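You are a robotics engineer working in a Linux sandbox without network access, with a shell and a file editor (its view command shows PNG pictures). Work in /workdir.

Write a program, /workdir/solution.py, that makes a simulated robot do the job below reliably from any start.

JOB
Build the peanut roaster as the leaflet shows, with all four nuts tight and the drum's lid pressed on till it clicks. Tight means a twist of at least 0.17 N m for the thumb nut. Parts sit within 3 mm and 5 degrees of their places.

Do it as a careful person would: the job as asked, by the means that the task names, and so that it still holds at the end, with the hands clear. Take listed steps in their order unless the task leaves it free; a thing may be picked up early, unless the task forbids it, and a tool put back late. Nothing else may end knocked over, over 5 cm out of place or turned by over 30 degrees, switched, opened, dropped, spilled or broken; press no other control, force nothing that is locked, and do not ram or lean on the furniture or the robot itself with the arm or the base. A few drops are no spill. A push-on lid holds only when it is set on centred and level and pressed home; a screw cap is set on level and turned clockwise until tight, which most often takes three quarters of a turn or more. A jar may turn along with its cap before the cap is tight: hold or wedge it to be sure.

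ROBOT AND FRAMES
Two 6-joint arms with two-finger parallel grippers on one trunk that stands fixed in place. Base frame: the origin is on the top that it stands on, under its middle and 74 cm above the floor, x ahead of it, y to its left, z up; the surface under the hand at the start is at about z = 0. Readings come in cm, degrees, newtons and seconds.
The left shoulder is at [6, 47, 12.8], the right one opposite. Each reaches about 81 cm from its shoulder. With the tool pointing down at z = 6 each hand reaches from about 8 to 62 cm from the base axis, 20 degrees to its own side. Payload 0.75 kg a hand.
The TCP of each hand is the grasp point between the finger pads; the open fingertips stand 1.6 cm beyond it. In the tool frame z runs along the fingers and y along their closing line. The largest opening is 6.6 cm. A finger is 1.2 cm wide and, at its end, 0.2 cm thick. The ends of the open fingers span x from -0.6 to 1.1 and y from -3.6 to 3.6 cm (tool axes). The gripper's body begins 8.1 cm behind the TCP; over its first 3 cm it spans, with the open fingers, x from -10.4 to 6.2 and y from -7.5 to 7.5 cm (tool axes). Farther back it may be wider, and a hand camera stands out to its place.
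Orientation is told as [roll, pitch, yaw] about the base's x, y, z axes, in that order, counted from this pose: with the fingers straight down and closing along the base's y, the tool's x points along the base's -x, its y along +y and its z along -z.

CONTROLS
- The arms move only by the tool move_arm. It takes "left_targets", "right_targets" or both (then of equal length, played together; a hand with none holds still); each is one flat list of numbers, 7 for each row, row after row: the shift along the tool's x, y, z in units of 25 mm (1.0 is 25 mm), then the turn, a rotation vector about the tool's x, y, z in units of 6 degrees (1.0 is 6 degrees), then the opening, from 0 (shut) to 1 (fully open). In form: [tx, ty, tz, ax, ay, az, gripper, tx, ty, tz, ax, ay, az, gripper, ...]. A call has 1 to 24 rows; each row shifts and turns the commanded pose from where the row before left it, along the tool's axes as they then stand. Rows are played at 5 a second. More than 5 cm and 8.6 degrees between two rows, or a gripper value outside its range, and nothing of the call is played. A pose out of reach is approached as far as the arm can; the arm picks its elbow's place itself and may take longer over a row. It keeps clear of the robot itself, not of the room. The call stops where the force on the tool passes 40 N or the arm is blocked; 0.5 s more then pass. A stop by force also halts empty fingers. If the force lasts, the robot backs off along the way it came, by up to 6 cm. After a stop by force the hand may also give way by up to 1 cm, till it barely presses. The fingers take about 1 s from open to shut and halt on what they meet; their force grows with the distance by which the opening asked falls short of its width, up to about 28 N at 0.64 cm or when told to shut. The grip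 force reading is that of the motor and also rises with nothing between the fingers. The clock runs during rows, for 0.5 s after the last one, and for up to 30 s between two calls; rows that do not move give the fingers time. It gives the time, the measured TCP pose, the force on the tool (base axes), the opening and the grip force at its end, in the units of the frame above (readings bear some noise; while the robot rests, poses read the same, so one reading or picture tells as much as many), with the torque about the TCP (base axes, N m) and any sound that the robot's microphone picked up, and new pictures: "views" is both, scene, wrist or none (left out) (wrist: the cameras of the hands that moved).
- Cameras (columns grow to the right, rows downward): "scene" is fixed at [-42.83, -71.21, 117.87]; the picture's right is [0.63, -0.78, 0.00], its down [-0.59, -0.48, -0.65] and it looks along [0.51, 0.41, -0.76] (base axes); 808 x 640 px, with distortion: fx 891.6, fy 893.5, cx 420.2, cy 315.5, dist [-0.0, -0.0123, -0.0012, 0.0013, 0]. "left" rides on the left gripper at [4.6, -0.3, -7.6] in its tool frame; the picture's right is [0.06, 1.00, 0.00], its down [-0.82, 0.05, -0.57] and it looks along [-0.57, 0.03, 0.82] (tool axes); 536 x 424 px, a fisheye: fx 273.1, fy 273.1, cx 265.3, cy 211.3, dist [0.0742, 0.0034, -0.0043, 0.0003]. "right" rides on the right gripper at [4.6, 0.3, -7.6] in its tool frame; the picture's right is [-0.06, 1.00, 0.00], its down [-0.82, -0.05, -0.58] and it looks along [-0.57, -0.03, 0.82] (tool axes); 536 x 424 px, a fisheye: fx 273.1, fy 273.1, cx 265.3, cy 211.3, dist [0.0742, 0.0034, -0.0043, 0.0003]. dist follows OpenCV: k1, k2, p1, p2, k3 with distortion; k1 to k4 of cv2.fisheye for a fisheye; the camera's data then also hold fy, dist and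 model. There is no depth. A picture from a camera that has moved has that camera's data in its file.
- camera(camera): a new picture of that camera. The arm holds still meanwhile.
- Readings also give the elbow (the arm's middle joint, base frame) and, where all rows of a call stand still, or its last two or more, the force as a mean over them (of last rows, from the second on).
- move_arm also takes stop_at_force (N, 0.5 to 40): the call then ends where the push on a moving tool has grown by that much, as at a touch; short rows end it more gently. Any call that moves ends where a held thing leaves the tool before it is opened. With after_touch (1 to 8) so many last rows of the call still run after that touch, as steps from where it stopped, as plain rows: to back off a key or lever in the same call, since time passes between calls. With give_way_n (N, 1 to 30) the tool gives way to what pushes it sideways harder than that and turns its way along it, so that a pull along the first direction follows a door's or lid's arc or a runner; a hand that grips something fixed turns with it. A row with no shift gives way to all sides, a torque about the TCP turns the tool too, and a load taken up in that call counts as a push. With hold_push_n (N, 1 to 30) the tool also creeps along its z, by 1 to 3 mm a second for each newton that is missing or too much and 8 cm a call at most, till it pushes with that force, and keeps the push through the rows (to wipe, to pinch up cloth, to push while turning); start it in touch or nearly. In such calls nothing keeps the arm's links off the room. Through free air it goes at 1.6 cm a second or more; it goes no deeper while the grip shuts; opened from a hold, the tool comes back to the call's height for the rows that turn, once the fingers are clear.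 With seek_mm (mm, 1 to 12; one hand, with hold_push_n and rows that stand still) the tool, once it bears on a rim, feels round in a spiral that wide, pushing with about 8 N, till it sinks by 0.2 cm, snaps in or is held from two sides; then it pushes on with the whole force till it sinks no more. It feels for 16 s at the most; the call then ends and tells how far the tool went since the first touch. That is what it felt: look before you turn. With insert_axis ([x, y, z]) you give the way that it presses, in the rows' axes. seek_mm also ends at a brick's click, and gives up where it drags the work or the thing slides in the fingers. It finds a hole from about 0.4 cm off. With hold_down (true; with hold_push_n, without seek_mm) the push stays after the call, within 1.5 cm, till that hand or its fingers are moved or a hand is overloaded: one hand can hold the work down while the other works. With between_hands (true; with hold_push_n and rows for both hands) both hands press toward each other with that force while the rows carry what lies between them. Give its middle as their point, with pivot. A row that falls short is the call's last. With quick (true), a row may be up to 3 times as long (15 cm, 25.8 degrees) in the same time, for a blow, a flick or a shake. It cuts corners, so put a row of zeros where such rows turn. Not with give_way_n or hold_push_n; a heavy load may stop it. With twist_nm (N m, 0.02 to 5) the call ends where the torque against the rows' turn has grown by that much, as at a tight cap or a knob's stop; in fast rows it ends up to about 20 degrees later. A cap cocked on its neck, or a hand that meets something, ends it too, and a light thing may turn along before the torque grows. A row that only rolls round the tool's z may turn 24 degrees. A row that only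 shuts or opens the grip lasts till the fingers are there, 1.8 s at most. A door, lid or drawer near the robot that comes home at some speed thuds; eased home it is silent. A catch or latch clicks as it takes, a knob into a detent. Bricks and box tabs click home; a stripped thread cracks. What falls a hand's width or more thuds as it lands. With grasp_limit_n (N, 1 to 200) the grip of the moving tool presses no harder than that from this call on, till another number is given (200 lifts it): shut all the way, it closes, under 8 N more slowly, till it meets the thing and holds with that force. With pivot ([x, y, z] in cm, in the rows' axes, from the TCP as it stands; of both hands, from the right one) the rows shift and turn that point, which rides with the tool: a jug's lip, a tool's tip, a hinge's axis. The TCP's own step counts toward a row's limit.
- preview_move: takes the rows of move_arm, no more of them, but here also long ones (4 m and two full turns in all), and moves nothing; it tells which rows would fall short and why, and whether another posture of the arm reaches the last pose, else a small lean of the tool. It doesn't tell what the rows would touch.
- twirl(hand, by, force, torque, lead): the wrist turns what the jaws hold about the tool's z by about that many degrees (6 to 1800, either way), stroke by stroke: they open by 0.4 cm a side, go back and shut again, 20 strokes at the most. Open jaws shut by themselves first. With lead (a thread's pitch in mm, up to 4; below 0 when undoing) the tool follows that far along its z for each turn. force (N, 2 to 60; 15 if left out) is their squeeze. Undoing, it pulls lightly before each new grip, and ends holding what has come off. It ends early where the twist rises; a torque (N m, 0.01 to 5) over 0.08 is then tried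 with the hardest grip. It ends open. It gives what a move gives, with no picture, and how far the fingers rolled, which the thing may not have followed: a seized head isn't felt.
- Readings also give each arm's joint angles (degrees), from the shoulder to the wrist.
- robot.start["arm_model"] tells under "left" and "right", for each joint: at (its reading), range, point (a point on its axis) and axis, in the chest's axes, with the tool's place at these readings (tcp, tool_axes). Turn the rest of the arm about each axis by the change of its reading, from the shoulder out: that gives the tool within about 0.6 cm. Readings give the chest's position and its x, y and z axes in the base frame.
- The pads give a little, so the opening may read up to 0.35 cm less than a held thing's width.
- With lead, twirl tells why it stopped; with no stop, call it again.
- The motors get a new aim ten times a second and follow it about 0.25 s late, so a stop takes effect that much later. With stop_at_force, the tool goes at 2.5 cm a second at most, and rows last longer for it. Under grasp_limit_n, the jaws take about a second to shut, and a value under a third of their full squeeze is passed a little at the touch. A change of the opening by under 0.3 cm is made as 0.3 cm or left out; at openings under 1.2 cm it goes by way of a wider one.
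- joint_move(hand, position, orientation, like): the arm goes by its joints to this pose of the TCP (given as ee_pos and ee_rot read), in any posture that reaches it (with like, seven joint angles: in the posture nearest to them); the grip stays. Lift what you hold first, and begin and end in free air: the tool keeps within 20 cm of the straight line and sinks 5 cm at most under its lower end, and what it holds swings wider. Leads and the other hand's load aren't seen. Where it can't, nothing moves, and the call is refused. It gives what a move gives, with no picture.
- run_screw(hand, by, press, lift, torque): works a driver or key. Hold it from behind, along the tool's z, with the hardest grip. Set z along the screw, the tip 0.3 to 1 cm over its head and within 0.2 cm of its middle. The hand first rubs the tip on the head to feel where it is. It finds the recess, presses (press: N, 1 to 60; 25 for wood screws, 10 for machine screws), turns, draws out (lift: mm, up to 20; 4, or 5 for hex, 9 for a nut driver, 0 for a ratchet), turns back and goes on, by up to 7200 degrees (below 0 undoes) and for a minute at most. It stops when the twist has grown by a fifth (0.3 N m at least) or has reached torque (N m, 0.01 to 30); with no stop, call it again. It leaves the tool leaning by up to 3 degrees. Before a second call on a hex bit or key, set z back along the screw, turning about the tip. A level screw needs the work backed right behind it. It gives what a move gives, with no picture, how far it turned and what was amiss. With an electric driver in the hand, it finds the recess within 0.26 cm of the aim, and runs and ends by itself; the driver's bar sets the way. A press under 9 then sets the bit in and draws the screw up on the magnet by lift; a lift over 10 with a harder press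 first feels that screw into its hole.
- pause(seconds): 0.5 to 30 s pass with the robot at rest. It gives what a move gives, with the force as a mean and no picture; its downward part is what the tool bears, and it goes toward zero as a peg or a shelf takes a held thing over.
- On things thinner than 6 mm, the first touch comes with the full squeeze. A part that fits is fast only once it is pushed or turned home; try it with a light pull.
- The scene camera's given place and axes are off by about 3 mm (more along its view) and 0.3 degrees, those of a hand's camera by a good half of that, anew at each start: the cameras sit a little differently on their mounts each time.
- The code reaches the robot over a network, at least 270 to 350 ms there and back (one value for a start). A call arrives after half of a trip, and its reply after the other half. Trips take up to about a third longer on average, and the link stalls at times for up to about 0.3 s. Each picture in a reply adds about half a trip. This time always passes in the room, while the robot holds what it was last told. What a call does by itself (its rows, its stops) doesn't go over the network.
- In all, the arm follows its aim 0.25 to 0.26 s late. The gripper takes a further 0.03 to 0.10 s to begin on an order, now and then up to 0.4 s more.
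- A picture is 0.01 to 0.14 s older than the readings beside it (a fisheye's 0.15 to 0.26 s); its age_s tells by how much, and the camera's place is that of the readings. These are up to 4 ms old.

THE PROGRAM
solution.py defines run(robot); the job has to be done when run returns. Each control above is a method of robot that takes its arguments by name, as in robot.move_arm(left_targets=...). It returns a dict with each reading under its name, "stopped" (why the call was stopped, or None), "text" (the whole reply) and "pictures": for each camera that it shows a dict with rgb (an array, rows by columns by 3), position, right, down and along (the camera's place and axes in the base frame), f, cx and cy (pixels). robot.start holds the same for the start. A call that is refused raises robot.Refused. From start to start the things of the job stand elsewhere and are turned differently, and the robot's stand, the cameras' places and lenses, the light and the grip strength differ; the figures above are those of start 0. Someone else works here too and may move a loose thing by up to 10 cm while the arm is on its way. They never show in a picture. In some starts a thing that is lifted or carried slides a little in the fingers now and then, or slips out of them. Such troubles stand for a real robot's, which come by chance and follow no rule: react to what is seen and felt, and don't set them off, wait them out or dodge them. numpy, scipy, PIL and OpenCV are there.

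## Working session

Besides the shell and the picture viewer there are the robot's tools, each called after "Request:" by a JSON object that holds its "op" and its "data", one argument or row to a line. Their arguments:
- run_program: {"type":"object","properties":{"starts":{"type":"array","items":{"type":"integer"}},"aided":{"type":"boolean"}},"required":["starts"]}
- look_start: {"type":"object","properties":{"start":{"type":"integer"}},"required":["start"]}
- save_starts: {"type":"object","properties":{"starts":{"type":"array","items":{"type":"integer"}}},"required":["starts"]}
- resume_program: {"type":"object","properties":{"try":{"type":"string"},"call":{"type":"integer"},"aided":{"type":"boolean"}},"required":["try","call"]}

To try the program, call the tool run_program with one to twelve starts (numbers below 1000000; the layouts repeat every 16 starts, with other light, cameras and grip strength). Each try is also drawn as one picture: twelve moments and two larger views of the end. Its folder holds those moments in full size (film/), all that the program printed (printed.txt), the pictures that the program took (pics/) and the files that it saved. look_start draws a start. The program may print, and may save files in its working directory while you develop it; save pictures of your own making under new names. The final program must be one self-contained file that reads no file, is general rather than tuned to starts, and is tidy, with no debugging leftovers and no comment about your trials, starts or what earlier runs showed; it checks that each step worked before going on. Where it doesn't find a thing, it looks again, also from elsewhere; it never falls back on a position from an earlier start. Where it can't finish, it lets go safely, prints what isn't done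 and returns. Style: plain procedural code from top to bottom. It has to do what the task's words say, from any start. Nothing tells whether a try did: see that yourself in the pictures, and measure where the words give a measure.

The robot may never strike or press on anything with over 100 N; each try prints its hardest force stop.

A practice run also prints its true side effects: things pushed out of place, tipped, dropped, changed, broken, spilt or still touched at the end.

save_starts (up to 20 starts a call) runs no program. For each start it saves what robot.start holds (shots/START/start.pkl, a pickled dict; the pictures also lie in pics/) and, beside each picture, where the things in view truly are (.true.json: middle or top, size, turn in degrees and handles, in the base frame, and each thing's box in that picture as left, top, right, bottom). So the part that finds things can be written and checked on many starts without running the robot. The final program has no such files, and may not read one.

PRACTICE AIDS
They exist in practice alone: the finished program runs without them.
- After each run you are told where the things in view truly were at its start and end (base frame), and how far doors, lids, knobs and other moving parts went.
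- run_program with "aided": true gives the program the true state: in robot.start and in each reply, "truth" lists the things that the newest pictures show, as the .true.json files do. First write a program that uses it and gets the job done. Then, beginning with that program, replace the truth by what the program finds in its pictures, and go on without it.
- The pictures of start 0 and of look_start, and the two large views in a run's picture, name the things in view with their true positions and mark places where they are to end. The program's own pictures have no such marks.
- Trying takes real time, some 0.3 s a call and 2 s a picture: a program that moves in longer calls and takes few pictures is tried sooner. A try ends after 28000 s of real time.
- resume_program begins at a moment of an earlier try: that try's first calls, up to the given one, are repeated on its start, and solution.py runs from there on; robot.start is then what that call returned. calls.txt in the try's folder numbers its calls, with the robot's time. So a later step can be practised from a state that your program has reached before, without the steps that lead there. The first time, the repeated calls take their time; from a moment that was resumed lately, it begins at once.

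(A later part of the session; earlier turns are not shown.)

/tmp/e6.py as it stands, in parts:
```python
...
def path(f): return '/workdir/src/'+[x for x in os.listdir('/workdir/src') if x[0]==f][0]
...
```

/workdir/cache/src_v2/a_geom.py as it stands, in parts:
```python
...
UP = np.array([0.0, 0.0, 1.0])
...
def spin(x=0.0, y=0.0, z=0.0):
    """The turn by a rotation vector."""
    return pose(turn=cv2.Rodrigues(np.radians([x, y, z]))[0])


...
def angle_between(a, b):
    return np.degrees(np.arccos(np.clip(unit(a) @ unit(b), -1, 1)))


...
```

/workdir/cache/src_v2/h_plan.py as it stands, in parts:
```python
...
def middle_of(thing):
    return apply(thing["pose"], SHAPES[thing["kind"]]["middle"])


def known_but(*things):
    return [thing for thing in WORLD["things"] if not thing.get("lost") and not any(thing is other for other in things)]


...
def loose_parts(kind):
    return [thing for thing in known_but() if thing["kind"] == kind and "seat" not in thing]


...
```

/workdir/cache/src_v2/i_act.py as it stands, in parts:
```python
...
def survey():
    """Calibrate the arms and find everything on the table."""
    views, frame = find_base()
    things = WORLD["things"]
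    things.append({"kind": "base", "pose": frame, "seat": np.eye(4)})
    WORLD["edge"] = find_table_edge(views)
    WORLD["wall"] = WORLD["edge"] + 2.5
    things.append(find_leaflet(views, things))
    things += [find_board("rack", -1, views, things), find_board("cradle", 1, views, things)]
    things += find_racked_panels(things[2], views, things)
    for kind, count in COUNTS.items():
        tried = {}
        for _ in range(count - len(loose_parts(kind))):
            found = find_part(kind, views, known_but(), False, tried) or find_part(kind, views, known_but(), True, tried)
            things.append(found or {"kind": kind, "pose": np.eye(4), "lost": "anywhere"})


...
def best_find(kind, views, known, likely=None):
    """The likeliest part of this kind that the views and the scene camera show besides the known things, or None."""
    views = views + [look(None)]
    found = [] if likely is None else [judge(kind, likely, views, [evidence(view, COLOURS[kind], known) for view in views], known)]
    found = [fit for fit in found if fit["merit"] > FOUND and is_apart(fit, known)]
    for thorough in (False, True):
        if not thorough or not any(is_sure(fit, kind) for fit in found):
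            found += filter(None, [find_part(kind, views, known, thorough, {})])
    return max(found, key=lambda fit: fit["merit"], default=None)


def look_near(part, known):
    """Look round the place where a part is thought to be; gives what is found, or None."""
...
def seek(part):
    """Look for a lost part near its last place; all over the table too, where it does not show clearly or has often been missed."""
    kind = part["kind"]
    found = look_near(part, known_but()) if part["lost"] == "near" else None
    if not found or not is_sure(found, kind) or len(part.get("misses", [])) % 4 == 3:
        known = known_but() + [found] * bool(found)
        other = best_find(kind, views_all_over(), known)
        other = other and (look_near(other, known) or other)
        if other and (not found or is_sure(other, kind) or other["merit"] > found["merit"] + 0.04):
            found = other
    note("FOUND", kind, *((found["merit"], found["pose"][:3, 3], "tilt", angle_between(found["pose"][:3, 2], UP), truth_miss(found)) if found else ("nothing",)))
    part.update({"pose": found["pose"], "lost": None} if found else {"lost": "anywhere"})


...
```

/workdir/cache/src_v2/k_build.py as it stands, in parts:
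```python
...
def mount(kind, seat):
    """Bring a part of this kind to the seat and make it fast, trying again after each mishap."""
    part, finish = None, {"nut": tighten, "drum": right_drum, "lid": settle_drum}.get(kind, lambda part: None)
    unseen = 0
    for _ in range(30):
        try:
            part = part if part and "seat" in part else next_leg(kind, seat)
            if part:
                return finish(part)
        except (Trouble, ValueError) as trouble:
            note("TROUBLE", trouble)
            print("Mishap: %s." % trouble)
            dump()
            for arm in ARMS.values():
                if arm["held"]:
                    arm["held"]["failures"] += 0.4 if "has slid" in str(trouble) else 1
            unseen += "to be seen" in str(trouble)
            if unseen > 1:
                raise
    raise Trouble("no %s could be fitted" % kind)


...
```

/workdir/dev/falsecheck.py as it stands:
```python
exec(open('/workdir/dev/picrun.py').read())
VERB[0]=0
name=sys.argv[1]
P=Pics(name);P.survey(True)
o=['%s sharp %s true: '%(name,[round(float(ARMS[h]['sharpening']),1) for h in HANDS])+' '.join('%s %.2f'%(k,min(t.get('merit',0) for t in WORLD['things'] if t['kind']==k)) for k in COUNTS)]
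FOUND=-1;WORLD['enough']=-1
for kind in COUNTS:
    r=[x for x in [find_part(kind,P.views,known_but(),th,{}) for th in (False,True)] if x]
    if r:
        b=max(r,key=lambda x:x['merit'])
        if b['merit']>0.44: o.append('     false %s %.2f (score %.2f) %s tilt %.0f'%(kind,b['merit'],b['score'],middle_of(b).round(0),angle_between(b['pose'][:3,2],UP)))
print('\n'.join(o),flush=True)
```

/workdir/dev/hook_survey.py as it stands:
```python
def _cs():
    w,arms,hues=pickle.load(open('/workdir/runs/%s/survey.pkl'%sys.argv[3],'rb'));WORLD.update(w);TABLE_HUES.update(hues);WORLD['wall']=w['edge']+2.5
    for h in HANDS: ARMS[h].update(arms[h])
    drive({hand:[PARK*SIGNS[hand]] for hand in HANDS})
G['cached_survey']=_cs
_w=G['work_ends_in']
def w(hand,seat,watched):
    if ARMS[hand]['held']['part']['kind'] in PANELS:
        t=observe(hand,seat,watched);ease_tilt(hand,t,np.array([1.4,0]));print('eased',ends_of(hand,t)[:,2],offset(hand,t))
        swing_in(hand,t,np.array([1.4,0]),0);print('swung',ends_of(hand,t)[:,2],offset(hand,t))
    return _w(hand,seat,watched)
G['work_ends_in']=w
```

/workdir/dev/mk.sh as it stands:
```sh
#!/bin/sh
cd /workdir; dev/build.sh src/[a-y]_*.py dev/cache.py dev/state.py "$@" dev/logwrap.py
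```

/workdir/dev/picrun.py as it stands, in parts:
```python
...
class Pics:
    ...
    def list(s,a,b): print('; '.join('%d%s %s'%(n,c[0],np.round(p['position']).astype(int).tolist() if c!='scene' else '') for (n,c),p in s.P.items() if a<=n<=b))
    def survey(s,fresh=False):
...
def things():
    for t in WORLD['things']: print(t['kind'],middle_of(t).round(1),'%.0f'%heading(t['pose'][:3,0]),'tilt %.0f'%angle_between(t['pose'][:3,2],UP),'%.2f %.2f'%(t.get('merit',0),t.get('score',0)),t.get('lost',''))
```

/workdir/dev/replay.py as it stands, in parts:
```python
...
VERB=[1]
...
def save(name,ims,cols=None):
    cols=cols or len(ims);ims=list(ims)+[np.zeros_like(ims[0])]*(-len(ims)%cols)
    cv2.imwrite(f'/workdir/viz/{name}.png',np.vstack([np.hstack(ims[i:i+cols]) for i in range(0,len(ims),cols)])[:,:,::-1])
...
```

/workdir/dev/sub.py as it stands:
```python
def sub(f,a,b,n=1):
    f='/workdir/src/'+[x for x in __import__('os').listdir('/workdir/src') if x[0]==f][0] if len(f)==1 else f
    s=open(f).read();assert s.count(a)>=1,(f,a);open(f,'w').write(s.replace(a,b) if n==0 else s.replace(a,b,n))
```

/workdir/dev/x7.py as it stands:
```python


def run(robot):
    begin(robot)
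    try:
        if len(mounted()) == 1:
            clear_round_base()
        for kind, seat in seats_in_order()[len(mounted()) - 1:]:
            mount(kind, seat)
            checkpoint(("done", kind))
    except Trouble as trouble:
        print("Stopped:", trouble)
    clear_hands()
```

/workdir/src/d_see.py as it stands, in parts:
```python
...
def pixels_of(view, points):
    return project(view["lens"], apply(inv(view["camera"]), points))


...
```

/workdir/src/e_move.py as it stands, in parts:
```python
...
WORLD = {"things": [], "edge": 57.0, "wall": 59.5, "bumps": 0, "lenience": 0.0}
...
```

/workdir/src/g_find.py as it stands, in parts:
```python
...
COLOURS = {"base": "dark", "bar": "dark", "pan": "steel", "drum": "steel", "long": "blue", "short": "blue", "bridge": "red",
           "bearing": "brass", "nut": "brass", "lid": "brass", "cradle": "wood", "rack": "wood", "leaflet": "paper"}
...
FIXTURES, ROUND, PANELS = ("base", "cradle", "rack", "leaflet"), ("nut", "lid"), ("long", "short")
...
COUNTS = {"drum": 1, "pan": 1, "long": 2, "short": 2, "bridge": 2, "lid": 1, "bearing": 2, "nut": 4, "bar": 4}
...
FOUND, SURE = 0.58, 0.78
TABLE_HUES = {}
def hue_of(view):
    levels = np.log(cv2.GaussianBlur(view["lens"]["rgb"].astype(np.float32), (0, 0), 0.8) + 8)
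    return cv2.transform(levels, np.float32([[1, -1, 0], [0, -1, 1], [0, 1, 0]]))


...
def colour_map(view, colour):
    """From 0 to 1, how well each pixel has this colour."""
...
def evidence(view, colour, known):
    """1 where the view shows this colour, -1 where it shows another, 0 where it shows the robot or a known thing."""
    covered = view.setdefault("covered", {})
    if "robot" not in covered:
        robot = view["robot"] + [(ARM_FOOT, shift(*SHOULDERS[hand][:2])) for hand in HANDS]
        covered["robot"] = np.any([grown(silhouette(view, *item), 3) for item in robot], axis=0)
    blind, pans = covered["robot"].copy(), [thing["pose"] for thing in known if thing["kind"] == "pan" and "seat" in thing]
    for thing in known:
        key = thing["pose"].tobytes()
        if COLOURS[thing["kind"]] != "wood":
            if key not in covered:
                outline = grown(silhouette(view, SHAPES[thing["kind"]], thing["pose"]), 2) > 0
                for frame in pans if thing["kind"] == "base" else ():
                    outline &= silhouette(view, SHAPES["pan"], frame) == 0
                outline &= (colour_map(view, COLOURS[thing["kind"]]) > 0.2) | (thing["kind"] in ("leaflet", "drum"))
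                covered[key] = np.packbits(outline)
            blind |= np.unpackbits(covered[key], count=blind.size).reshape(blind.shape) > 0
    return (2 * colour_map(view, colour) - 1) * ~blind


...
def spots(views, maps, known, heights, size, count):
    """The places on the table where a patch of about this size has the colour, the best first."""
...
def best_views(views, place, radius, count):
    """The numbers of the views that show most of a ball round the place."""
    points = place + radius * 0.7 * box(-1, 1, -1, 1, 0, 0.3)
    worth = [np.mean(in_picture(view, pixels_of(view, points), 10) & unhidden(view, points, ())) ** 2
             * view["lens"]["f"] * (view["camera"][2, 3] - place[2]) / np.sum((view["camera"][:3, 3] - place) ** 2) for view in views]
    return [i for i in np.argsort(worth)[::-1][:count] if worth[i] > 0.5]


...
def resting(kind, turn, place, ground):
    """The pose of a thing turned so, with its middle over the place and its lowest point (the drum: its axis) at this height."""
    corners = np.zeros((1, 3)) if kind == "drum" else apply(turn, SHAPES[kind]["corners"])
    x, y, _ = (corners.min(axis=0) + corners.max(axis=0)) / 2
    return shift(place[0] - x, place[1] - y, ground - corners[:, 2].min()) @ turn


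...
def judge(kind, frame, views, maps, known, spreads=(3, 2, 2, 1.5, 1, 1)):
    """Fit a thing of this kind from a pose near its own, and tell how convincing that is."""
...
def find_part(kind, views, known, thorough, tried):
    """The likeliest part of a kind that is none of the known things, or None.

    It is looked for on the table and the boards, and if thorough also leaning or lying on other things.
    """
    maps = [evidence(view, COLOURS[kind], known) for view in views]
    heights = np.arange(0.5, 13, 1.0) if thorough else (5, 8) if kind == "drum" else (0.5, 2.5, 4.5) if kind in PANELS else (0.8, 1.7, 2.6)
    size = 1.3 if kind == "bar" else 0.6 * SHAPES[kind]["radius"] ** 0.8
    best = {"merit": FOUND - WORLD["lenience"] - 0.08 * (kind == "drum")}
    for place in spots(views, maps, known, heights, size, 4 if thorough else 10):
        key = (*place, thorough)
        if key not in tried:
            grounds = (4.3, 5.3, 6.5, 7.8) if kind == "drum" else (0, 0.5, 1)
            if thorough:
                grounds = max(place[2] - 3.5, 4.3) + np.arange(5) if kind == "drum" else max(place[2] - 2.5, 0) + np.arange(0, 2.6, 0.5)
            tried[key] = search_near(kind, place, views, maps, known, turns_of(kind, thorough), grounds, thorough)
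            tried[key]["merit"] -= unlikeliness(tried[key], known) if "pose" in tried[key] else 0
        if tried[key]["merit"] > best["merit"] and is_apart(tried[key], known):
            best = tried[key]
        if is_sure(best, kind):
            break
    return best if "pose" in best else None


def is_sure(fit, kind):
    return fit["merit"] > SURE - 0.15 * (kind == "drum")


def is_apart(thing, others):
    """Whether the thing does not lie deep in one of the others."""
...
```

View /workdir/shots/67/pics/000_scene.png

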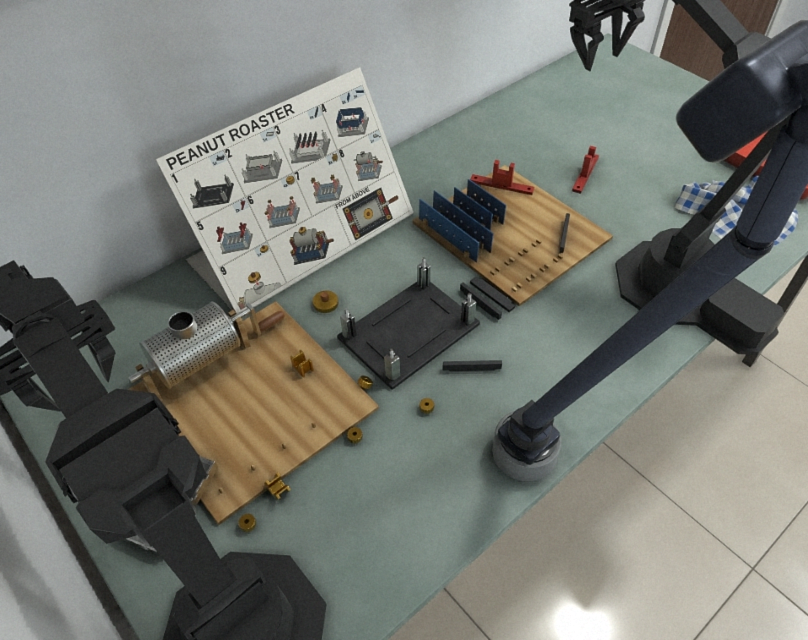

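```bash
cd /workdir && grep -n "^def survey" src/*.py; python - <<'E'
exec(open('dev/sub.py').read())
sub('i','''    for kind, count in COUNTS.items():
        tried = {}
        for _ in range(count - len(loose_parts(kind))):
            found = find_part(kind, views, known_but(), False, tried) or find_part(kind, views, known_but(), True, tried)
            things.append(found or {"kind": kind, "pose": np.eye(4), "lost": "anywhere"})
''','''    for kind, count in 2 * list(COUNTS.items()):
        tried = {}
        for _ in range(count - len(loose_parts(kind))):
            things += filter(None, [find_part(kind, views, known_but(), False, tried) or find_part(kind, views, known_but(), True, tried)])
    for kind, count in COUNTS.items():
        things += [{"kind": kind, "pose": np.eye(4), "lost": "anywhere"} for _ in range(count - len(loose_parts(kind)))]
''')
sub('i','if fit["merit"] > FOUND and is_apart','if fit["merit"] > FOUND - WORLD["lenience"] and is_apart')
sub('i','''        other = other and (look_near(other, known) or other)
        if other and (not found or is_sure(other, kind) or other["merit"] > found["merit"] + 0.04):
            found = other
''','''        closer = other and look_near(other, known)
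        if closer and (not found or is_sure(closer, kind) or closer["merit"] > found["merit"] + 0.04):
            found = closer
        found = found or other
''')
sub('k','''    for _ in range(30):
        try:
''','''    for _ in range(30):
        WORLD["lenience"] = 0.06 * unseen
        try:
''')
sub('k','if unseen > 1:','if unseen > 2:')
E
cat > /tmp/a.py <<'E'
exec(open('/workdir/dev/picrun.py').read())
VERB[0]=0
P=Pics('031_start67');P.survey();things()
known=known_but()
for th in (False,True):
    tr={}
    b=find_part('bar',P.views,known,th,tr)
    for k,f in tr.items():
        if 'pose' in f: print(np.array(k[:3]),'->',middle_of(f),'axis',f['pose'][:3,0],'tilt %.0f'%angle_between(f['pose'][:3,2],UP),'%.2f %.2f'%(f['merit'],f['score']),is_apart(f,known))
T=resting('bar',spin(z=2)@spin(x=90),[26.3,-19.4],0)
vs=[P.views[i] for i in best_views(P.views,T[:3,3],5,6)]
for r in (90,-90):
    f=judge('bar',resting('bar',spin(z=2)@spin(x=r),[26.3,-19.4],0),vs,[evidence(v,'dark',known) for v in vs],known);print(f['merit'],f['score'],middle_of(f),is_apart(f,known))
ims=[]
for v in vs[:4]:
    c=pixels_of(v,middle_of(f)).astype(int)
    for im in (v['lens']['rgb'],np.repeat(((evidence(v,'dark',known)+1)*127).astype(np.uint8)[...,None],3,2)):
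        ims.append(cv2.resize(cv2.getRectSubPix(np.ascontiguousarray(im),(130,130),tuple(map(float,c))),None,fx=2.5,fy=2.5))
save('ph',ims,4)
E
python /tmp/a.py
```

```text
src/i_act.py:28:def survey():
base [30.1 -2.4  4.1] -89 tilt 0 0.00 0.00 
leaflet [60.2 -2.3 13.1] -0 tilt 0 0.83 0.68 
rack [ 35.9 -34.8   1.1] -0 tilt 0 0.62 0.43 
cradle [36.2 26.8  4.2] -0 tilt 0 0.77 0.50 
long [ 42.  -22.7   3.6] -0 tilt 2 0.78 0.53 
long [ 42.  -26.5   3.6] -0 tilt 1 0.72 0.60 
short [ 43.  -30.3   3.6] -0 tilt 1 0.75 0.60 
short [ 43.  -34.1   3.7] -0 tilt 2 0.76 0.55 
drum [46.7 26.6  7.7] -90 tilt 0 0.72 0.52 
pan [29.2 45.5  1.7] 118 tilt 5 0.96 0.62 
bridge [ 46.2 -42.4   4.1] 30 tilt 0 0.95 0.61 
bridge [ 37.6 -60.    3.2] 113 tilt 0 0.88 0.64 
lid [45.2  4.8  1.4] 7 tilt 1 0.79 0.59 
bearing [35.3 16.8  2.4] -0 tilt 1 0.86 0.56 
bearing [19.8 32.3  1.9] 1 tilt 23 0.81 0.57 
nut [26.1 10.8  1. ] 6 tilt 45 0.87 0.59 
nut [18.4 38.5  0.7] -6 tilt 4 0.89 0.64 
nut [19.5 18.1  0.7] 0 tilt 1 0.95 0.69 
nut [16.   6.   0.7] 5 tilt 0 0.88 0.68 
bar [ 26.3 -19.6   0.4] 2 tilt 86 0.85 0.54 
bar [ 26.1 -16.2   1. ] 1 tilt 2 0.84 0.61 
bar [ 27.2 -40.4   2. ] 124 tilt 3 0.92 0.69 
bar [0. 0. 1.] 0 tilt 0 0.00 0.00 anywhere
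[23.5 49.5  2.6] -> [25.82 52.67 -0.23] axis [ 0.88  0.46 -0.08] tilt 5 -0.38 0.31 True
[ 44.5 -34.5   1.7] -> [ 42.85 -33.24   0.96] axis [ 1.    0.02 -0.05] tilt 94 0.60 0.57 False
[ 42.  -30.5   0.8] -> [ 43.47 -27.36   0.87] axis [ 1.   -0.03 -0.04] tilt 91 0.27 0.28 False
[ 35.  -26.5   2.6] -> [ 38.67 -26.66   2.42] axis [1.   0.   0.01] tilt 1 0.43 0.25 True
[ 38.5 -26.    2.6] -> [ 41.76 -22.79   1.48] axis [ 1.   -0.    0.01] tilt 6 0.48 0.34 False
[ 45.  -30.5   1.7] -> [ 42.96 -33.26   1.62] axis [ 1.    0.02 -0.04] tilt 82 0.50 0.42 True
[ 41.5 -34.5   1.7] -> [ 42.94 -33.22   1.04] axis [ 1.    0.01 -0.03] tilt 98 0.64 0.58 False
[ 48.  -22.5   2.6] -> [ 43.91 -22.85   1.53] axis [ 1.   -0.01  0.02] tilt 7 0.50 0.37 True
[ 37.5 -22.5   2.6] -> [ 41.61 -22.8    1.41] axis [ 1.   -0.    0.01] tilt 6 0.46 0.32 False
[ 34.5 -22.5   2.6] -> [ 29.89 -20.86   0.93] axis [ 0.99 -0.02 -0.12] tilt 9 -0.07 0.31 True
[68.5 21.   6.5] -> [64.83 18.86  4.3 ] axis [1.   0.01 0.02] tilt 101 -0.00 0.33 True
[  0.  -39.    5.5] -> [ -4.03 -39.16   5.77] axis [-0.9   0.43  0.09] tilt 8 -0.02 0.26 True
[ 0.  38.5  5.5] -> [-1.89 40.42  4.58] axis [-0.76  0.53  0.37] tilt 71 0.02 0.21 True
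[  1.5 -28.   10.5] -> [ -1.78 -29.56   9.09] axis [0.05 1.   0.02] tilt 65 -0.06 0.46 True
0.4085077420637734 0.5111096652500733 [ 26.29 -19.63   0.45] False
0.49384483828375103 0.5548035445599276 [ 26.29 -19.67   0.34] False
```

View /workdir/viz/ph.png

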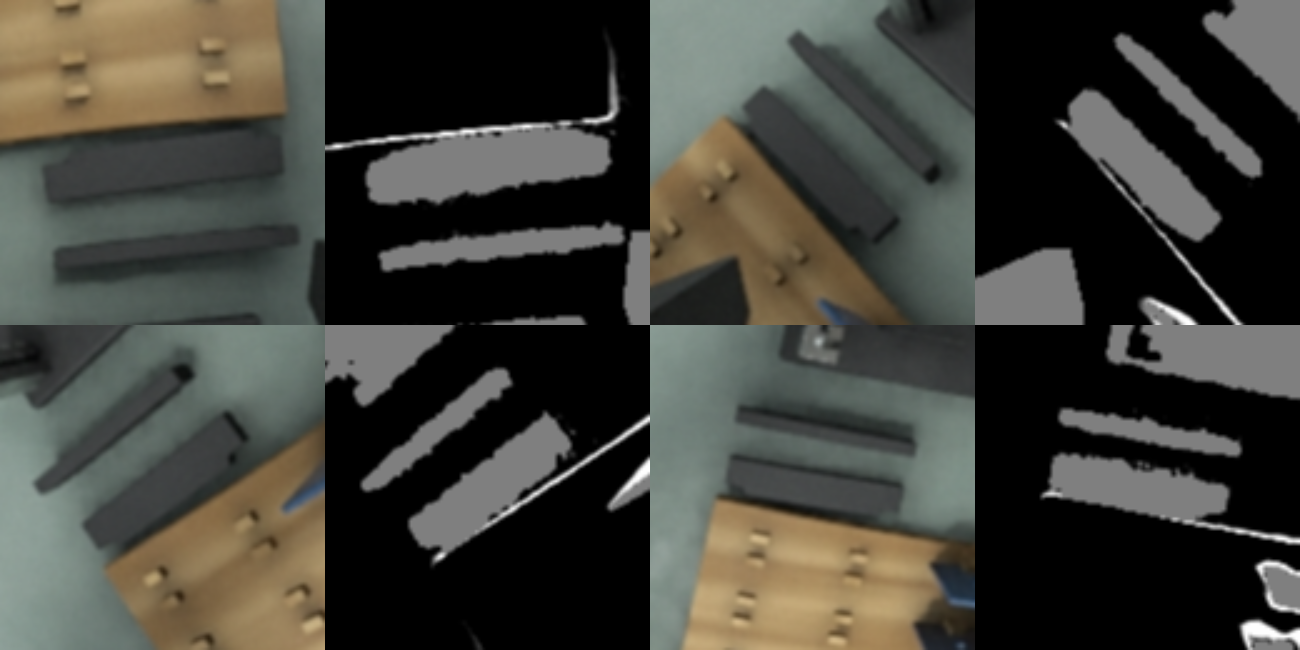

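```bash
cd /workdir && cat > /tmp/a.py <<'E'
exec(open('/workdir/dev/picrun.py').read())
VERB[0]=0
P=Pics('031_start67');P.survey()
known=known_but()
T=resting('bar',spin(z=-130),[16.7,-4.8],0)
vs=[P.views[i] for i in best_views(P.views,T[:3,3],5,8)]
print([v['n'] for v in vs])
f=judge('bar',T,vs,[evidence(v,'dark',known) for v in vs],known);print(f['merit'],f['score'],middle_of(f),is_apart(f,known))
maps=[evidence(v,'dark',known) for v in P.views]
print(np.array(spots(P.views,maps,known,(0.8,1.7,2.6),1.3,20)))
ims=[]
for v in vs[:8]:
    c=pixels_of(v,middle_of(f)).astype(int);print(v['hand'],(hue_of(v)-TABLE_HUES[v['hand']])[c[1],c[0]])
    for im in (v['lens']['rgb'],np.repeat(((evidence(v,'dark',known)+1)*127).astype(np.uint8)[...,None],3,2)):
        ims.append(cv2.resize(cv2.getRectSubPix(np.ascontiguousarray(im),(110,110),tuple(map(float,c))),None,fx=2.5,fy=2.5))
save('ph',ims,6)
E
python /tmp/a.py
```

```text
[35, 14, 47, 3, 24, 28, 49, 22]
0.8787845848406362 0.702838169685251 [16.74 -4.97  0.98] True
[[ 23.5  49.5   2.6]
 [ 44.5 -34.5   1.7]
 [ 42.  -30.5   0.8]
 [ 35.  -26.5   2.6]
 [ 38.5 -26.    2.6]
 [ 45.  -30.5   1.7]
 [ 41.5 -34.5   1.7]
 [ 48.  -22.5   2.6]
 [ 37.5 -22.5   2.6]
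 [ 34.5 -22.5   2.6]
 [ 18.5  -2.5   1.7]
 [ 15.5  -6.5   0.8]
 [ 38.5 -30.5   1.7]
 [ 42.5 -22.5   1.7]
 [ 40.5  42.    0.8]
 [ 46.5 -26.5   1.7]
 [ 51.5  40.    0.8]
 [ 38.5 -34.    1.7]
 [ 45.   42.    0.8]
 [ 42.  -26.5   1.7]]
right [ 0.07  0.07 -0.82]
left [ 0.06  0.06 -0.6 ]
right [ 0.08  0.06 -0.64]
left [ 0.08  0.07 -0.25]
right [ 0.06  0.05 -1.29]
right [ 0.04  0.03 -1.31]
None [ 0.05  0.07 -1.2 ]
left [ 0.06  0.04 -0.67]
```

View /workdir/viz/ph.png

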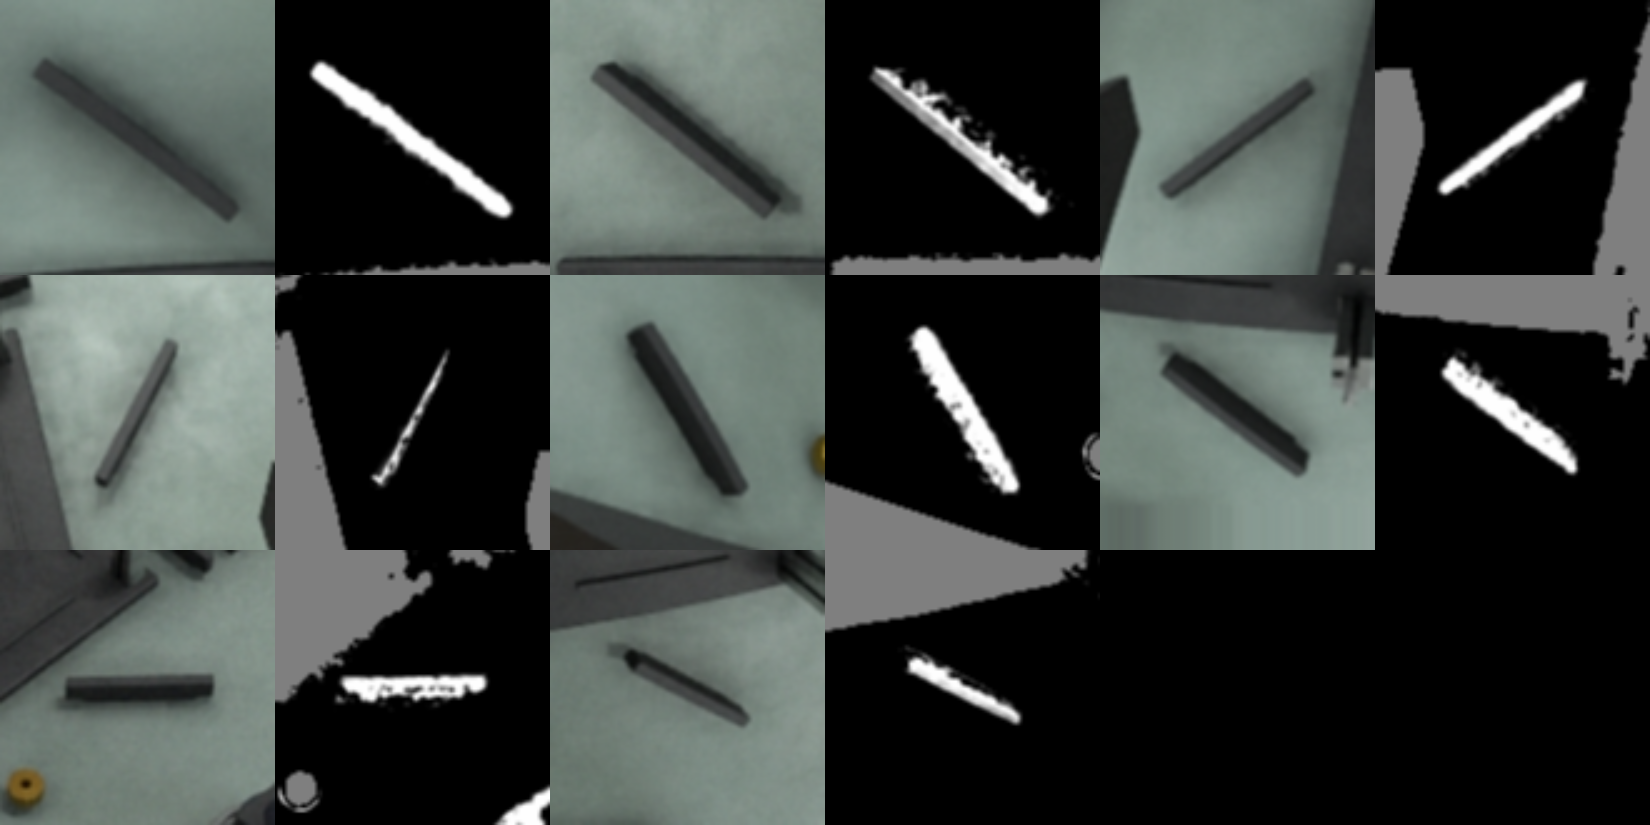

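```bash
cd /workdir && python - <<'E'
exec(open('dev/sub.py').read())
sub('g','''                outline &= (colour_map(view, COLOURS[thing["kind"]]) > 0.2) | (thing["kind"] in ("leaflet", "drum"))
''','''                alike = colour_map(view, COLOURS[thing["kind"]]) + (colour_map(view, "dark") if thing["kind"] in PANELS else 0)
                outline &= (alike > 0.2) | (thing["kind"] in ("leaflet", "drum"))
''')
sub('g','4 if thorough else 10)','6 if thorough else 20)')
E
sed -i 's/^P=Pics(name);P.survey(True)/import time;t0=time.time();P=Pics(name);P.survey(True);name+=" %.0fs"%(time.time()-t0)/' dev/falsecheck.py
export OMP_NUM_THREADS=1 OPENBLAS_NUM_THREADS=1
ls runs | grep '^03[12]_' | xargs -P2 -L1 python dev/falsecheck.py > /tmp/false2.txt 2>&1; cat /tmp/false2.txt
```

```text
Still running in the background as job /tmp/bash_jobs.1000/885838d944d7 (pid 5094).
```

```bash
sleep 570; cat /tmp/false2.txt
```

```text
031_start64 47s sharp [0.8, 0.0] true: drum 0.70 pan 0.90 long 0.75 short 0.76 bridge 0.92 lid 0.79 bearing 0.82 nut 0.83 bar 0.80
     false bar 0.47 (score 0.63) [72. 23.  4.] tilt 22
031_start65 53s sharp [0.0, 0.0] true: drum 0.65 pan 0.90 long 0.61 short 0.70 bridge 0.92 lid 0.79 bearing 0.72 nut 0.86 bar 0.95
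     false short 0.49 (score 0.51) [  4. -70.   3.] tilt 14
     false bar 0.51 (score 0.46) [37. 55.  2.] tilt 11
031_start66 43s sharp [0.4, 0.0] true: drum 0.68 pan 0.87 long 0.75 short 0.69 bridge 0.90 lid 0.83 bearing 0.73 nut 0.82 bar 0.91
     false bar 0.48 (score 0.40) [ 53. -44.   1.] tilt 9
031_start67 44s sharp [0.0, 0.1] true: drum 0.72 pan 0.96 long 0.72 short 0.75 bridge 0.88 lid 0.79 bearing 0.81 nut 0.87 bar 0.84
     false bar 0.63 (score 0.67) [ 37. -58.   1.] tilt 88
031_start68 36s sharp [0.1, 0.0] true: drum 0.70 pan 0.92 long 0.68 short 0.69 bridge 0.86 lid 0.79 bearing 0.80 nut 0.86 bar 0.87
     false drum 0.57 (score 0.44) [ 74. -57.   6.] tilt 35
     false long 0.64 (score 0.75) [37. -2.  1.] tilt 85
     false bar 0.58 (score 0.49) [42. 63.  1.] tilt 16
031_start69 40s sharp [0.0, 0.0] true: drum 0.66 pan 0.87 long 0.67 short 0.75 bridge 0.91 lid 0.80 bearing 0.73 nut 0.87 bar 0.90
     false bar 0.53 (score 0.43) [ 16. -46.   1.] tilt 76
031_start70 51s sharp [0.0, 0.0] true: drum 0.72 pan 0.88 long 0.72 short 0.76 bridge 0.89 lid 0.80 bearing 0.73 nut 0.78 bar 0.84
     false bar 0.66 (score 0.59) [39. 63.  1.] tilt 156
031_start71 47s sharp [0.0, 0.0] true: drum 0.73 pan 0.91 long 0.69 short 0.76 bridge 0.84 lid 0.89 bearing 0.82 nut 0.88 bar 0.86
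     false short 0.49 (score 0.55) [  3. -73.   1.] tilt 83
     false bar 0.65 (score 0.60) [ 47. -39.   1.] tilt 71
031_start72 49s sharp [0.0, 0.0] true: drum 0.72 pan 0.89 long 0.71 short 0.67 bridge 0.85 lid 0.82 bearing 0.85 nut 0.81 bar 0.84
     false short 0.48 (score 0.69) [37. -2.  1.] tilt 85
     false bar 0.48 (score 0.59) [57. 24.  5.] tilt 62
031_start73 43s sharp [0.0, 0.0] true: drum 0.77 pan 0.94 long 0.73 short 0.79 bridge 0.90 lid 0.83 bearing 0.86 nut 0.92 bar 0.92
     false bar 0.52 (score 0.33) [30. 46.  2.] tilt 7
032_start74 48s sharp [0.2, 0.8] true: drum 0.70 pan 0.89 long 0.60 short 0.60 bridge 0.85 lid 0.74 bearing 0.72 nut 0.69 bar 0.86
     false bar 0.53 (score 0.54) [71. 29.  5.] tilt 47
032_start75 46s sharp [0.0, 0.1] true: drum 0.74 pan 0.91 long 0.72 short 0.74 bridge 0.83 lid 0.88 bearing 0.76 nut 0.76 bar 0.83
     false bar 0.54 (score 0.33) [14. 58.  1.] tilt 8
032_start76 41s sharp [0.0, 0.6] true: drum 0.72 pan 0.93 long 0.68 short 0.64 bridge 0.87 lid 0.82 bearing 0.84 nut 0.88 bar 0.89
     false long 0.64 (score 0.70) [39. -3.  1.] tilt 90
     false short 0.64 (score 0.79) [36. -8.  1.] tilt 75
     false bar 0.58 (score 0.62) [ 46. -45.   0.] tilt 91
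032_start77 48s sharp [0.6, 0.0] true: drum 0.63 pan 0.91 long 0.58 short 0.63 bridge 0.89 lid 0.80 bearing 0.73 nut 0.85 bar 0.84
     false bar 0.56 (score 0.59) [ 47. -48.   0.] tilt 88
032_start78 48s sharp [0.7, 1.2] true: drum 0.66 pan 0.88 long 0.58 short 0.64 bridge 0.89 lid 0.78 bearing 0.75 nut 0.81 bar 0.84
     false bar 0.76 (score 0.69) [ 41. -53.   0.] tilt 74
032_start79 61s sharp [0.0, 0.0] true: drum 0.73 pan 0.92 long 0.70 short 0.67 bridge 0.88 lid 0.73 bearing 0.80 nut 0.92 bar 0.88
     false short 0.60 (score 0.78) [35. -8.  1.] tilt 76
     false bar 0.47 (score 0.32) [32. 41.  2.] tilt 8
```

```bash
cd /workdir && sleep 200; tail -9 /tmp/false2.txt; dev/mk.sh dev/x7.py && timeout 360 python dev/mock.py 3 /workdir/dev/hook_survey.py 025_start19 | tail -5; grep -c RESULT /tmp/mock/notes.txt; python dev/final.py solution.py
```

```text
032_start79 61s sharp [0.0, 0.0] true: drum 0.73 pan 0.92 long 0.70 short 0.67 bridge 0.88 lid 0.73 bearing 0.80 nut 0.92 bar 0.88
     false short 0.60 (score 0.78) [35. -8.  1.] tilt 76
     false bar 0.47 (score 0.32) [32. 41.  2.] tilt 8
032_start80 43s sharp [0.0, 0.1] true: drum 0.75 pan 0.97 long 0.75 short 0.77 bridge 0.90 lid 0.80 bearing 0.86 nut 0.84 bar 0.81
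     false pan 0.65 (score 0.62) [-5. 35. 10.] tilt 113
     false bar 0.52 (score 0.75) [ 26. -54.   1.] tilt 97
032_start81 40s sharp [0.0, 0.0] true: drum 0.68 pan 0.89 long 0.62 short 0.65 bridge 0.83 lid 0.79 bearing 0.74 nut 0.81 bar 0.88
     false short 0.45 (score 0.51) [  4. -71.   3.] tilt 17
     false bar 0.56 (score 0.64) [ 35. -50.   0.] tilt 88
3172 solution.py
A nut is down and tight, at 0.40 N m.
A nut is down and tight, at 0.40 N m.
A nut is down and tight, at 0.40 N m.
The drum does not stay upright in the middle of its bearings.
real 160 cpu 139
18
unused globals []
3018 lines; longest 140 over 140: 0 []
```

Request:
{"op": "run_program", "data": {
  "starts": [78,74,76,67]
}}

```text
start 78: the program ran to its end; ended at 2165 s after 1264 calls; force stops 0; side effects: none; picture: runs/035_start78/film.png
truly, at the start (base frame, cm): roaster base middle [33.7, 1.5, 4.1], turned -98.0 degrees; ash pan middle [34.1, 37.5, 2.0], turned -93.0 degrees; grate bar middle [45.7, -34.4, 2.0], turned 163.0 degrees; grate bar middle [26.7, -22.1, 2.0], turned 0.0 degrees; grate bar middle [27.0, -37.5, 2.0], turned 9.0 degrees; grate bar middle [21.5, -13.6, 1.0], turned -14.0 degrees; long side panel middle [42.0, -17.5, 3.6], turned 0.0 degrees; short end panel middle [43.0, -25.0, 3.6], turned 0.0 degrees; red bridge middle [42.5, -53.5, 3.0], turned -105.0 degrees; brass bearing middle [49.1, 3.5, 1.4], turned -85.0 degrees; long side panel middle [42.0, -21.3, 3.6], turned 0.0 degrees; short end panel middle [43.0, -28.8, 3.6], turned 0.0 degrees; red bridge middle [56.9, -32.8, 3.0], turned -177.0 degrees; brass bearing middle [33.1, 20.7, 2.4], turned -93.0 degrees; roasting drum middle [44.9, 29.9, 7.6], turned -93.0 degrees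; thumb nut middle [20.7, 47.9, 0.8], turned -48.0 degrees
truly, at the end (base frame, cm): roaster base middle [33.7, 1.5, 4.1], turned -98.0 degrees; ash pan middle [33.7, 1.4, 2.0], turned -98.0 degrees; grate bar middle [34.1, 3.0, 3.0], turned -8.0 degrees; grate bar middle [33.6, -0.1, 3.0], turned -8.0 degrees; grate bar middle [34.5, 6.2, 3.0], turned 172.0 degrees; grate bar middle [33.1, -3.3, 3.0], turned -8.0 degrees; long side panel middle [39.5, 0.7, 3.6], turned 82.0 degrees; short end panel middle [35.0, 10.2, 3.6], turned 172.0 degrees; red bridge middle [32.5, -7.3, 9.2], turned -98.0 degrees; brass bearing middle [35.1, 10.3, 11.4], turned -98.0 degrees; long side panel middle [28.0, 2.3, 3.6], turned 82.0 degrees; short end panel middle [32.5, -7.2, 3.6], turned -8.0 degrees; red bridge middle [35.0, 10.3, 9.2], turned -98.0 degrees; brass bearing middle [32.4, -7.3, 11.4], turned -98.0 degrees; roasting drum middle [33.4, -1.5, 11.1], turned -98.0 degrees; thumb nut middle [29.2, 11.0, 7.7], turned 122.0 degrees
Mishap: out of the right arm's reach.
Mishap: the nut was not where it had been seen.
A nut is down and tight, at 0.40 N m.
A nut is down and tight, at 0.28 N m.
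A nut is down and tight, at 0.33 N m.
Mishap: the nut was not where it had been seen.
Mishap: the nut was not where it had been seen.
A nut is down and tight, at 0.30 N m.
The lid has clicked home; the drum lies 0.7 mm and 1 degrees from its place.

start 74: the program ran to its end; ended at 1937 s after 1150 calls; force stops 0; side effects: none; picture: runs/035_start74/film.png
truly, at the start (base frame, cm): roaster base middle [31.5, 3.0, 4.1], turned -90.0 degrees; ash pan middle [31.5, 40.6, 2.0], turned -94.0 degrees; grate bar middle [45.5, 4.0, 1.0], turned 127.0 degrees; grate bar middle [19.7, -21.8, 1.7], turned 142.0 degrees; grate bar middle [39.2, -44.6, 1.7], turned -79.0 degrees; grate bar middle [18.5, -6.7, 1.0], turned -138.0 degrees; long side panel middle [42.2, -17.5, 3.6], turned 0.0 degrees; short end panel middle [43.2, -25.1, 3.6], turned 0.0 degrees; red bridge middle [58.7, -32.8, 3.0], turned 128.0 degrees; brass bearing middle [31.7, 51.5, 1.4], turned 61.0 degrees; long side panel middle [42.2, -21.3, 3.6], turned 0.0 degrees; short end panel middle [43.2, -28.9, 3.6], turned 0.0 degrees; red bridge middle [29.1, -42.6, 4.0], turned -174.0 degrees; brass bearing middle [35.2, 22.0, 2.4], turned -90.0 degrees; roasting drum middle [57.7, 35.6, 5.6], turned 16.0 degrees; thumb nut middle [24.2, 28.7, 1.8], turned -5.0 degrees
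truly, at the end (base frame, cm): roaster base middle [31.5, 3.1, 4.1], turned -90.0 degrees; ash pan middle [31.5, 3.0, 2.0], turned 90.0 degrees; grate bar middle [31.6, 1.3, 3.0], turned 180.0 degrees; grate bar middle [31.6, 4.6, 3.0], turned 0.0 degrees; grate bar middle [31.6, 7.8, 3.0], turned 0.0 degrees; grate bar middle [31.5, -1.8, 3.0], turned 180.0 degrees; long side panel middle [37.3, 3.1, 3.6], turned 90.0 degrees; red bridge middle [31.6, 11.9, 9.2], turned -90.0 degrees; brass bearing middle [31.6, 11.9, 11.4], turned 90.0 degrees; long side panel middle [25.8, 3.0, 3.6], turned 90.0 degrees; short end panel middle [31.6, -5.7, 3.6], turned 0.0 degrees; red bridge middle [31.6, -5.7, 9.2], turned 90.0 degrees; brass bearing middle [31.6, -5.7, 11.4], turned 90.0 degrees; roasting drum middle [31.6, 0.0, 11.1], turned -90.0 degrees; thumb nut middle [25.7, -5.8, 7.7], turned -97.0 degrees; thumb nut middle [25.7, 11.8, 7.7], turned 29.0 degrees
A nut is down and tight, at 0.37 N m.
A nut is down and tight, at 0.45 N m.
A nut is down and tight, at 0.33 N m.
Mishap: the nut has slid in the fingers.
A nut is down and tight, at 0.32 N m.
The lid has clicked home; the drum lies 1.1 mm and 3 degrees from its place.

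start 76: the program ran to its end; ended at 1865 s after 1121 calls; force stops 0; side effects: none; picture: runs/035_start76/film.png
truly, at the start (base frame, cm): roaster base middle [34.4, -0.5, 4.1], turned -93.0 degrees; ash pan middle [35.2, 38.8, 2.0], turned -90.0 degrees; grate bar middle [17.0, -28.9, 1.5], turned -43.0 degrees; grate bar middle [17.6, -9.9, 1.0], turned -141.0 degrees; grate bar middle [52.2, -35.0, 1.0], turned 112.0 degrees; grate bar middle [27.7, -40.4, 2.0], turned 31.0 degrees; long side panel middle [41.0, -17.2, 3.6], turned -1.0 degrees; short end panel middle [41.9, -24.8, 3.6], turned -1.0 degrees; red bridge middle [41.3, -34.1, 4.0], turned -91.0 degrees; brass bearing middle [24.7, 35.3, 2.4], turned -82.0 degrees; long side panel middle [40.9, -21.0, 3.6], turned -1.0 degrees; short end panel middle [41.8, -28.6, 3.6], turned -1.0 degrees; red bridge middle [47.7, -44.8, 3.0], turned -89.0 degrees; brass bearing middle [35.2, 22.0, 2.4], turned -90.0 degrees; roasting drum middle [46.5, 31.9, 7.6], turned -90.0 degrees; thumb nut middle [22.5, 53.7, 0.8], turned 135.0 degrees
truly, at the end (base frame, cm): roaster base middle [34.5, -0.4, 4.1], turned -93.0 degrees; ash pan middle [34.5, -0.5, 2.0], turned -93.0 degrees; grate bar middle [34.4, -2.1, 3.0], turned 177.0 degrees; grate bar middle [34.3, -5.3, 3.0], turned 177.0 degrees; grate bar middle [34.7, 1.1, 3.0], turned -3.0 degrees; grate bar middle [34.9, 4.3, 3.0], turned 177.0 degrees; long side panel middle [40.2, -0.7, 3.6], turned 87.0 degrees; short end panel middle [35.0, 8.3, 3.6], turned 177.0 degrees; red bridge middle [35.0, 8.4, 9.2], turned -93.0 degrees; brass bearing middle [35.0, 8.4, 11.4], turned -93.0 degrees; long side panel middle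 [28.7, -0.1, 3.6], turned 87.0 degrees; short end panel middle [34.0, -9.2, 3.6], turned -3.0 degrees; red bridge middle [34.1, -9.2, 9.2], turned -93.0 degrees; brass bearing middle [34.1, -9.2, 11.4], turned -93.0 degrees; roasting drum middle [34.4, -3.5, 11.1], turned -93.0 degrees; thumb nut middle [29.1, 8.7, 7.7], turned 71.0 degrees
Mishap: the nut has slid in the fingers.
A nut is down and tight, at 0.37 N m.
A nut is down and tight, at 0.32 N m.
A nut is down and tight, at 0.36 N m.
A nut is down and tight, at 0.39 N m.
Mishap: the bearing was not where it had been seen.
The lid has clicked home; the drum lies 0.5 mm and 2 degrees from its place.

start 67: the program ran to its end; ended at 2120 s after 1125 calls; force stops 0; side effects: none; picture: runs/035_start67/film.png
truly, at the start (base frame, cm): roaster base middle [30.0, -2.1, 4.1], turned -89.0 degrees; ash pan middle [28.9, 45.8, 1.7], turned 118.0 degrees; grate bar middle [26.3, -19.4, 0.4], turned -178.0 degrees; grate bar middle [16.7, -4.8, 1.0], turned -130.0 degrees; grate bar middle [27.2, -40.2, 2.0], turned 125.0 degrees; grate bar middle [26.1, -16.0, 1.0], turned 1.0 degrees; long side panel middle [42.0, -22.4, 3.6], turned 0.0 degrees; short end panel middle [43.0, -30.0, 3.6], turned 0.0 degrees; red bridge middle [37.8, -59.7, 3.0], turned 23.0 degrees; brass bearing middle [19.6, 32.5, 1.9], turned -89.0 degrees; long side panel middle [42.0, -26.2, 3.6], turned 0.0 degrees; short end panel middle [43.0, -33.8, 3.6], turned 0.0 degrees; red bridge middle [46.3, -42.2, 4.0], turned 121.0 degrees; brass bearing middle [35.2, 17.0, 2.4], turned -90.0 degrees; roasting drum middle [46.5, 26.9, 7.6], turned -90.0 degrees; thumb nut middle [26.0, 11.0, 1.0], turned 121.0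 degrees
truly, at the end (base frame, cm): roaster base middle [30.0, -2.1, 4.1], turned -89.0 degrees; ash pan middle [30.1, -2.0, 2.0], turned -89.0 degrees; grate bar middle [30.0, 2.7, 3.0], turned -179.0 degrees; grate bar middle [30.2, -3.6, 3.0], turned -179.0 degrees; grate bar middle [30.2, -0.4, 3.0], turned -179.0 degrees; grate bar middle [30.3, -6.8, 3.0], turned 1.0 degrees; long side panel middle [35.8, -2.0, 3.6], turned 91.0 degrees; short end panel middle [29.9, 6.7, 3.6], turned -179.0 degrees; red bridge middle [30.3, -10.9, 9.2], turned 91.0 degrees; brass bearing middle [29.9, 6.8, 11.4], turned 91.0 degrees; long side panel middle [24.3, -2.2, 3.6], turned 91.0 degrees; short end panel middle [30.2, -10.9, 3.6], turned 1.0 degrees; red bridge middle [29.9, 6.8, 9.2], turned -89.0 degrees; brass bearing middle [30.3, -11.0, 11.4], turned 91.0 degrees; roasting drum middle [30.2, -5.2, 11.1], turned -89.0 degrees; thumb nut middle [24.1, 6.6, 7.7], turned 129.0 degrees
Mishap: the bar was not where it had been seen.
A nut is down and tight, at 0.36 N m.
A nut is down and tight, at 0.39 N m.
A nut is down and tight, at 0.51 N m.
A nut is down and tight, at 0.45 N m.
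The lid has clicked home; the drum lies 0.0 mm and 1 degrees from its place.
```

```bash
cd /workdir && cp solution.py cache/final_v3.py && rm -rf cache/src_v3 && cp -r src cache/src_v3 && cat > dev/lost.py <<'E'
"""lost.py run: the pictures just before each search (3 hand views + scene)"""
import sys,glob,os,cv2,numpy as np,json
run=sys.argv[1]
L=[l.split() for l in open(f'/workdir/runs/{run}/calls.txt')]
calls=[int(l[0]) for l in L if l[-1]=='camera']
fs=sorted(glob.glob(f'/workdir/runs/{run}/pics/*.png'),key=lambda f:int(os.path.basename(f).split('_')[0]))[3:]
print('joint moves',[l[0] for l in L if l[-1]=='joint_move'])
print('scene',[c for c,f in zip(calls,fs) if 'scene' in f])
E
python dev/lost.py 035_start78
```

```text
joint moves ['972', '986', '1002']
scene [39, 254, 366, 379, 455, 465, 630, 979, 993, 1005]
```

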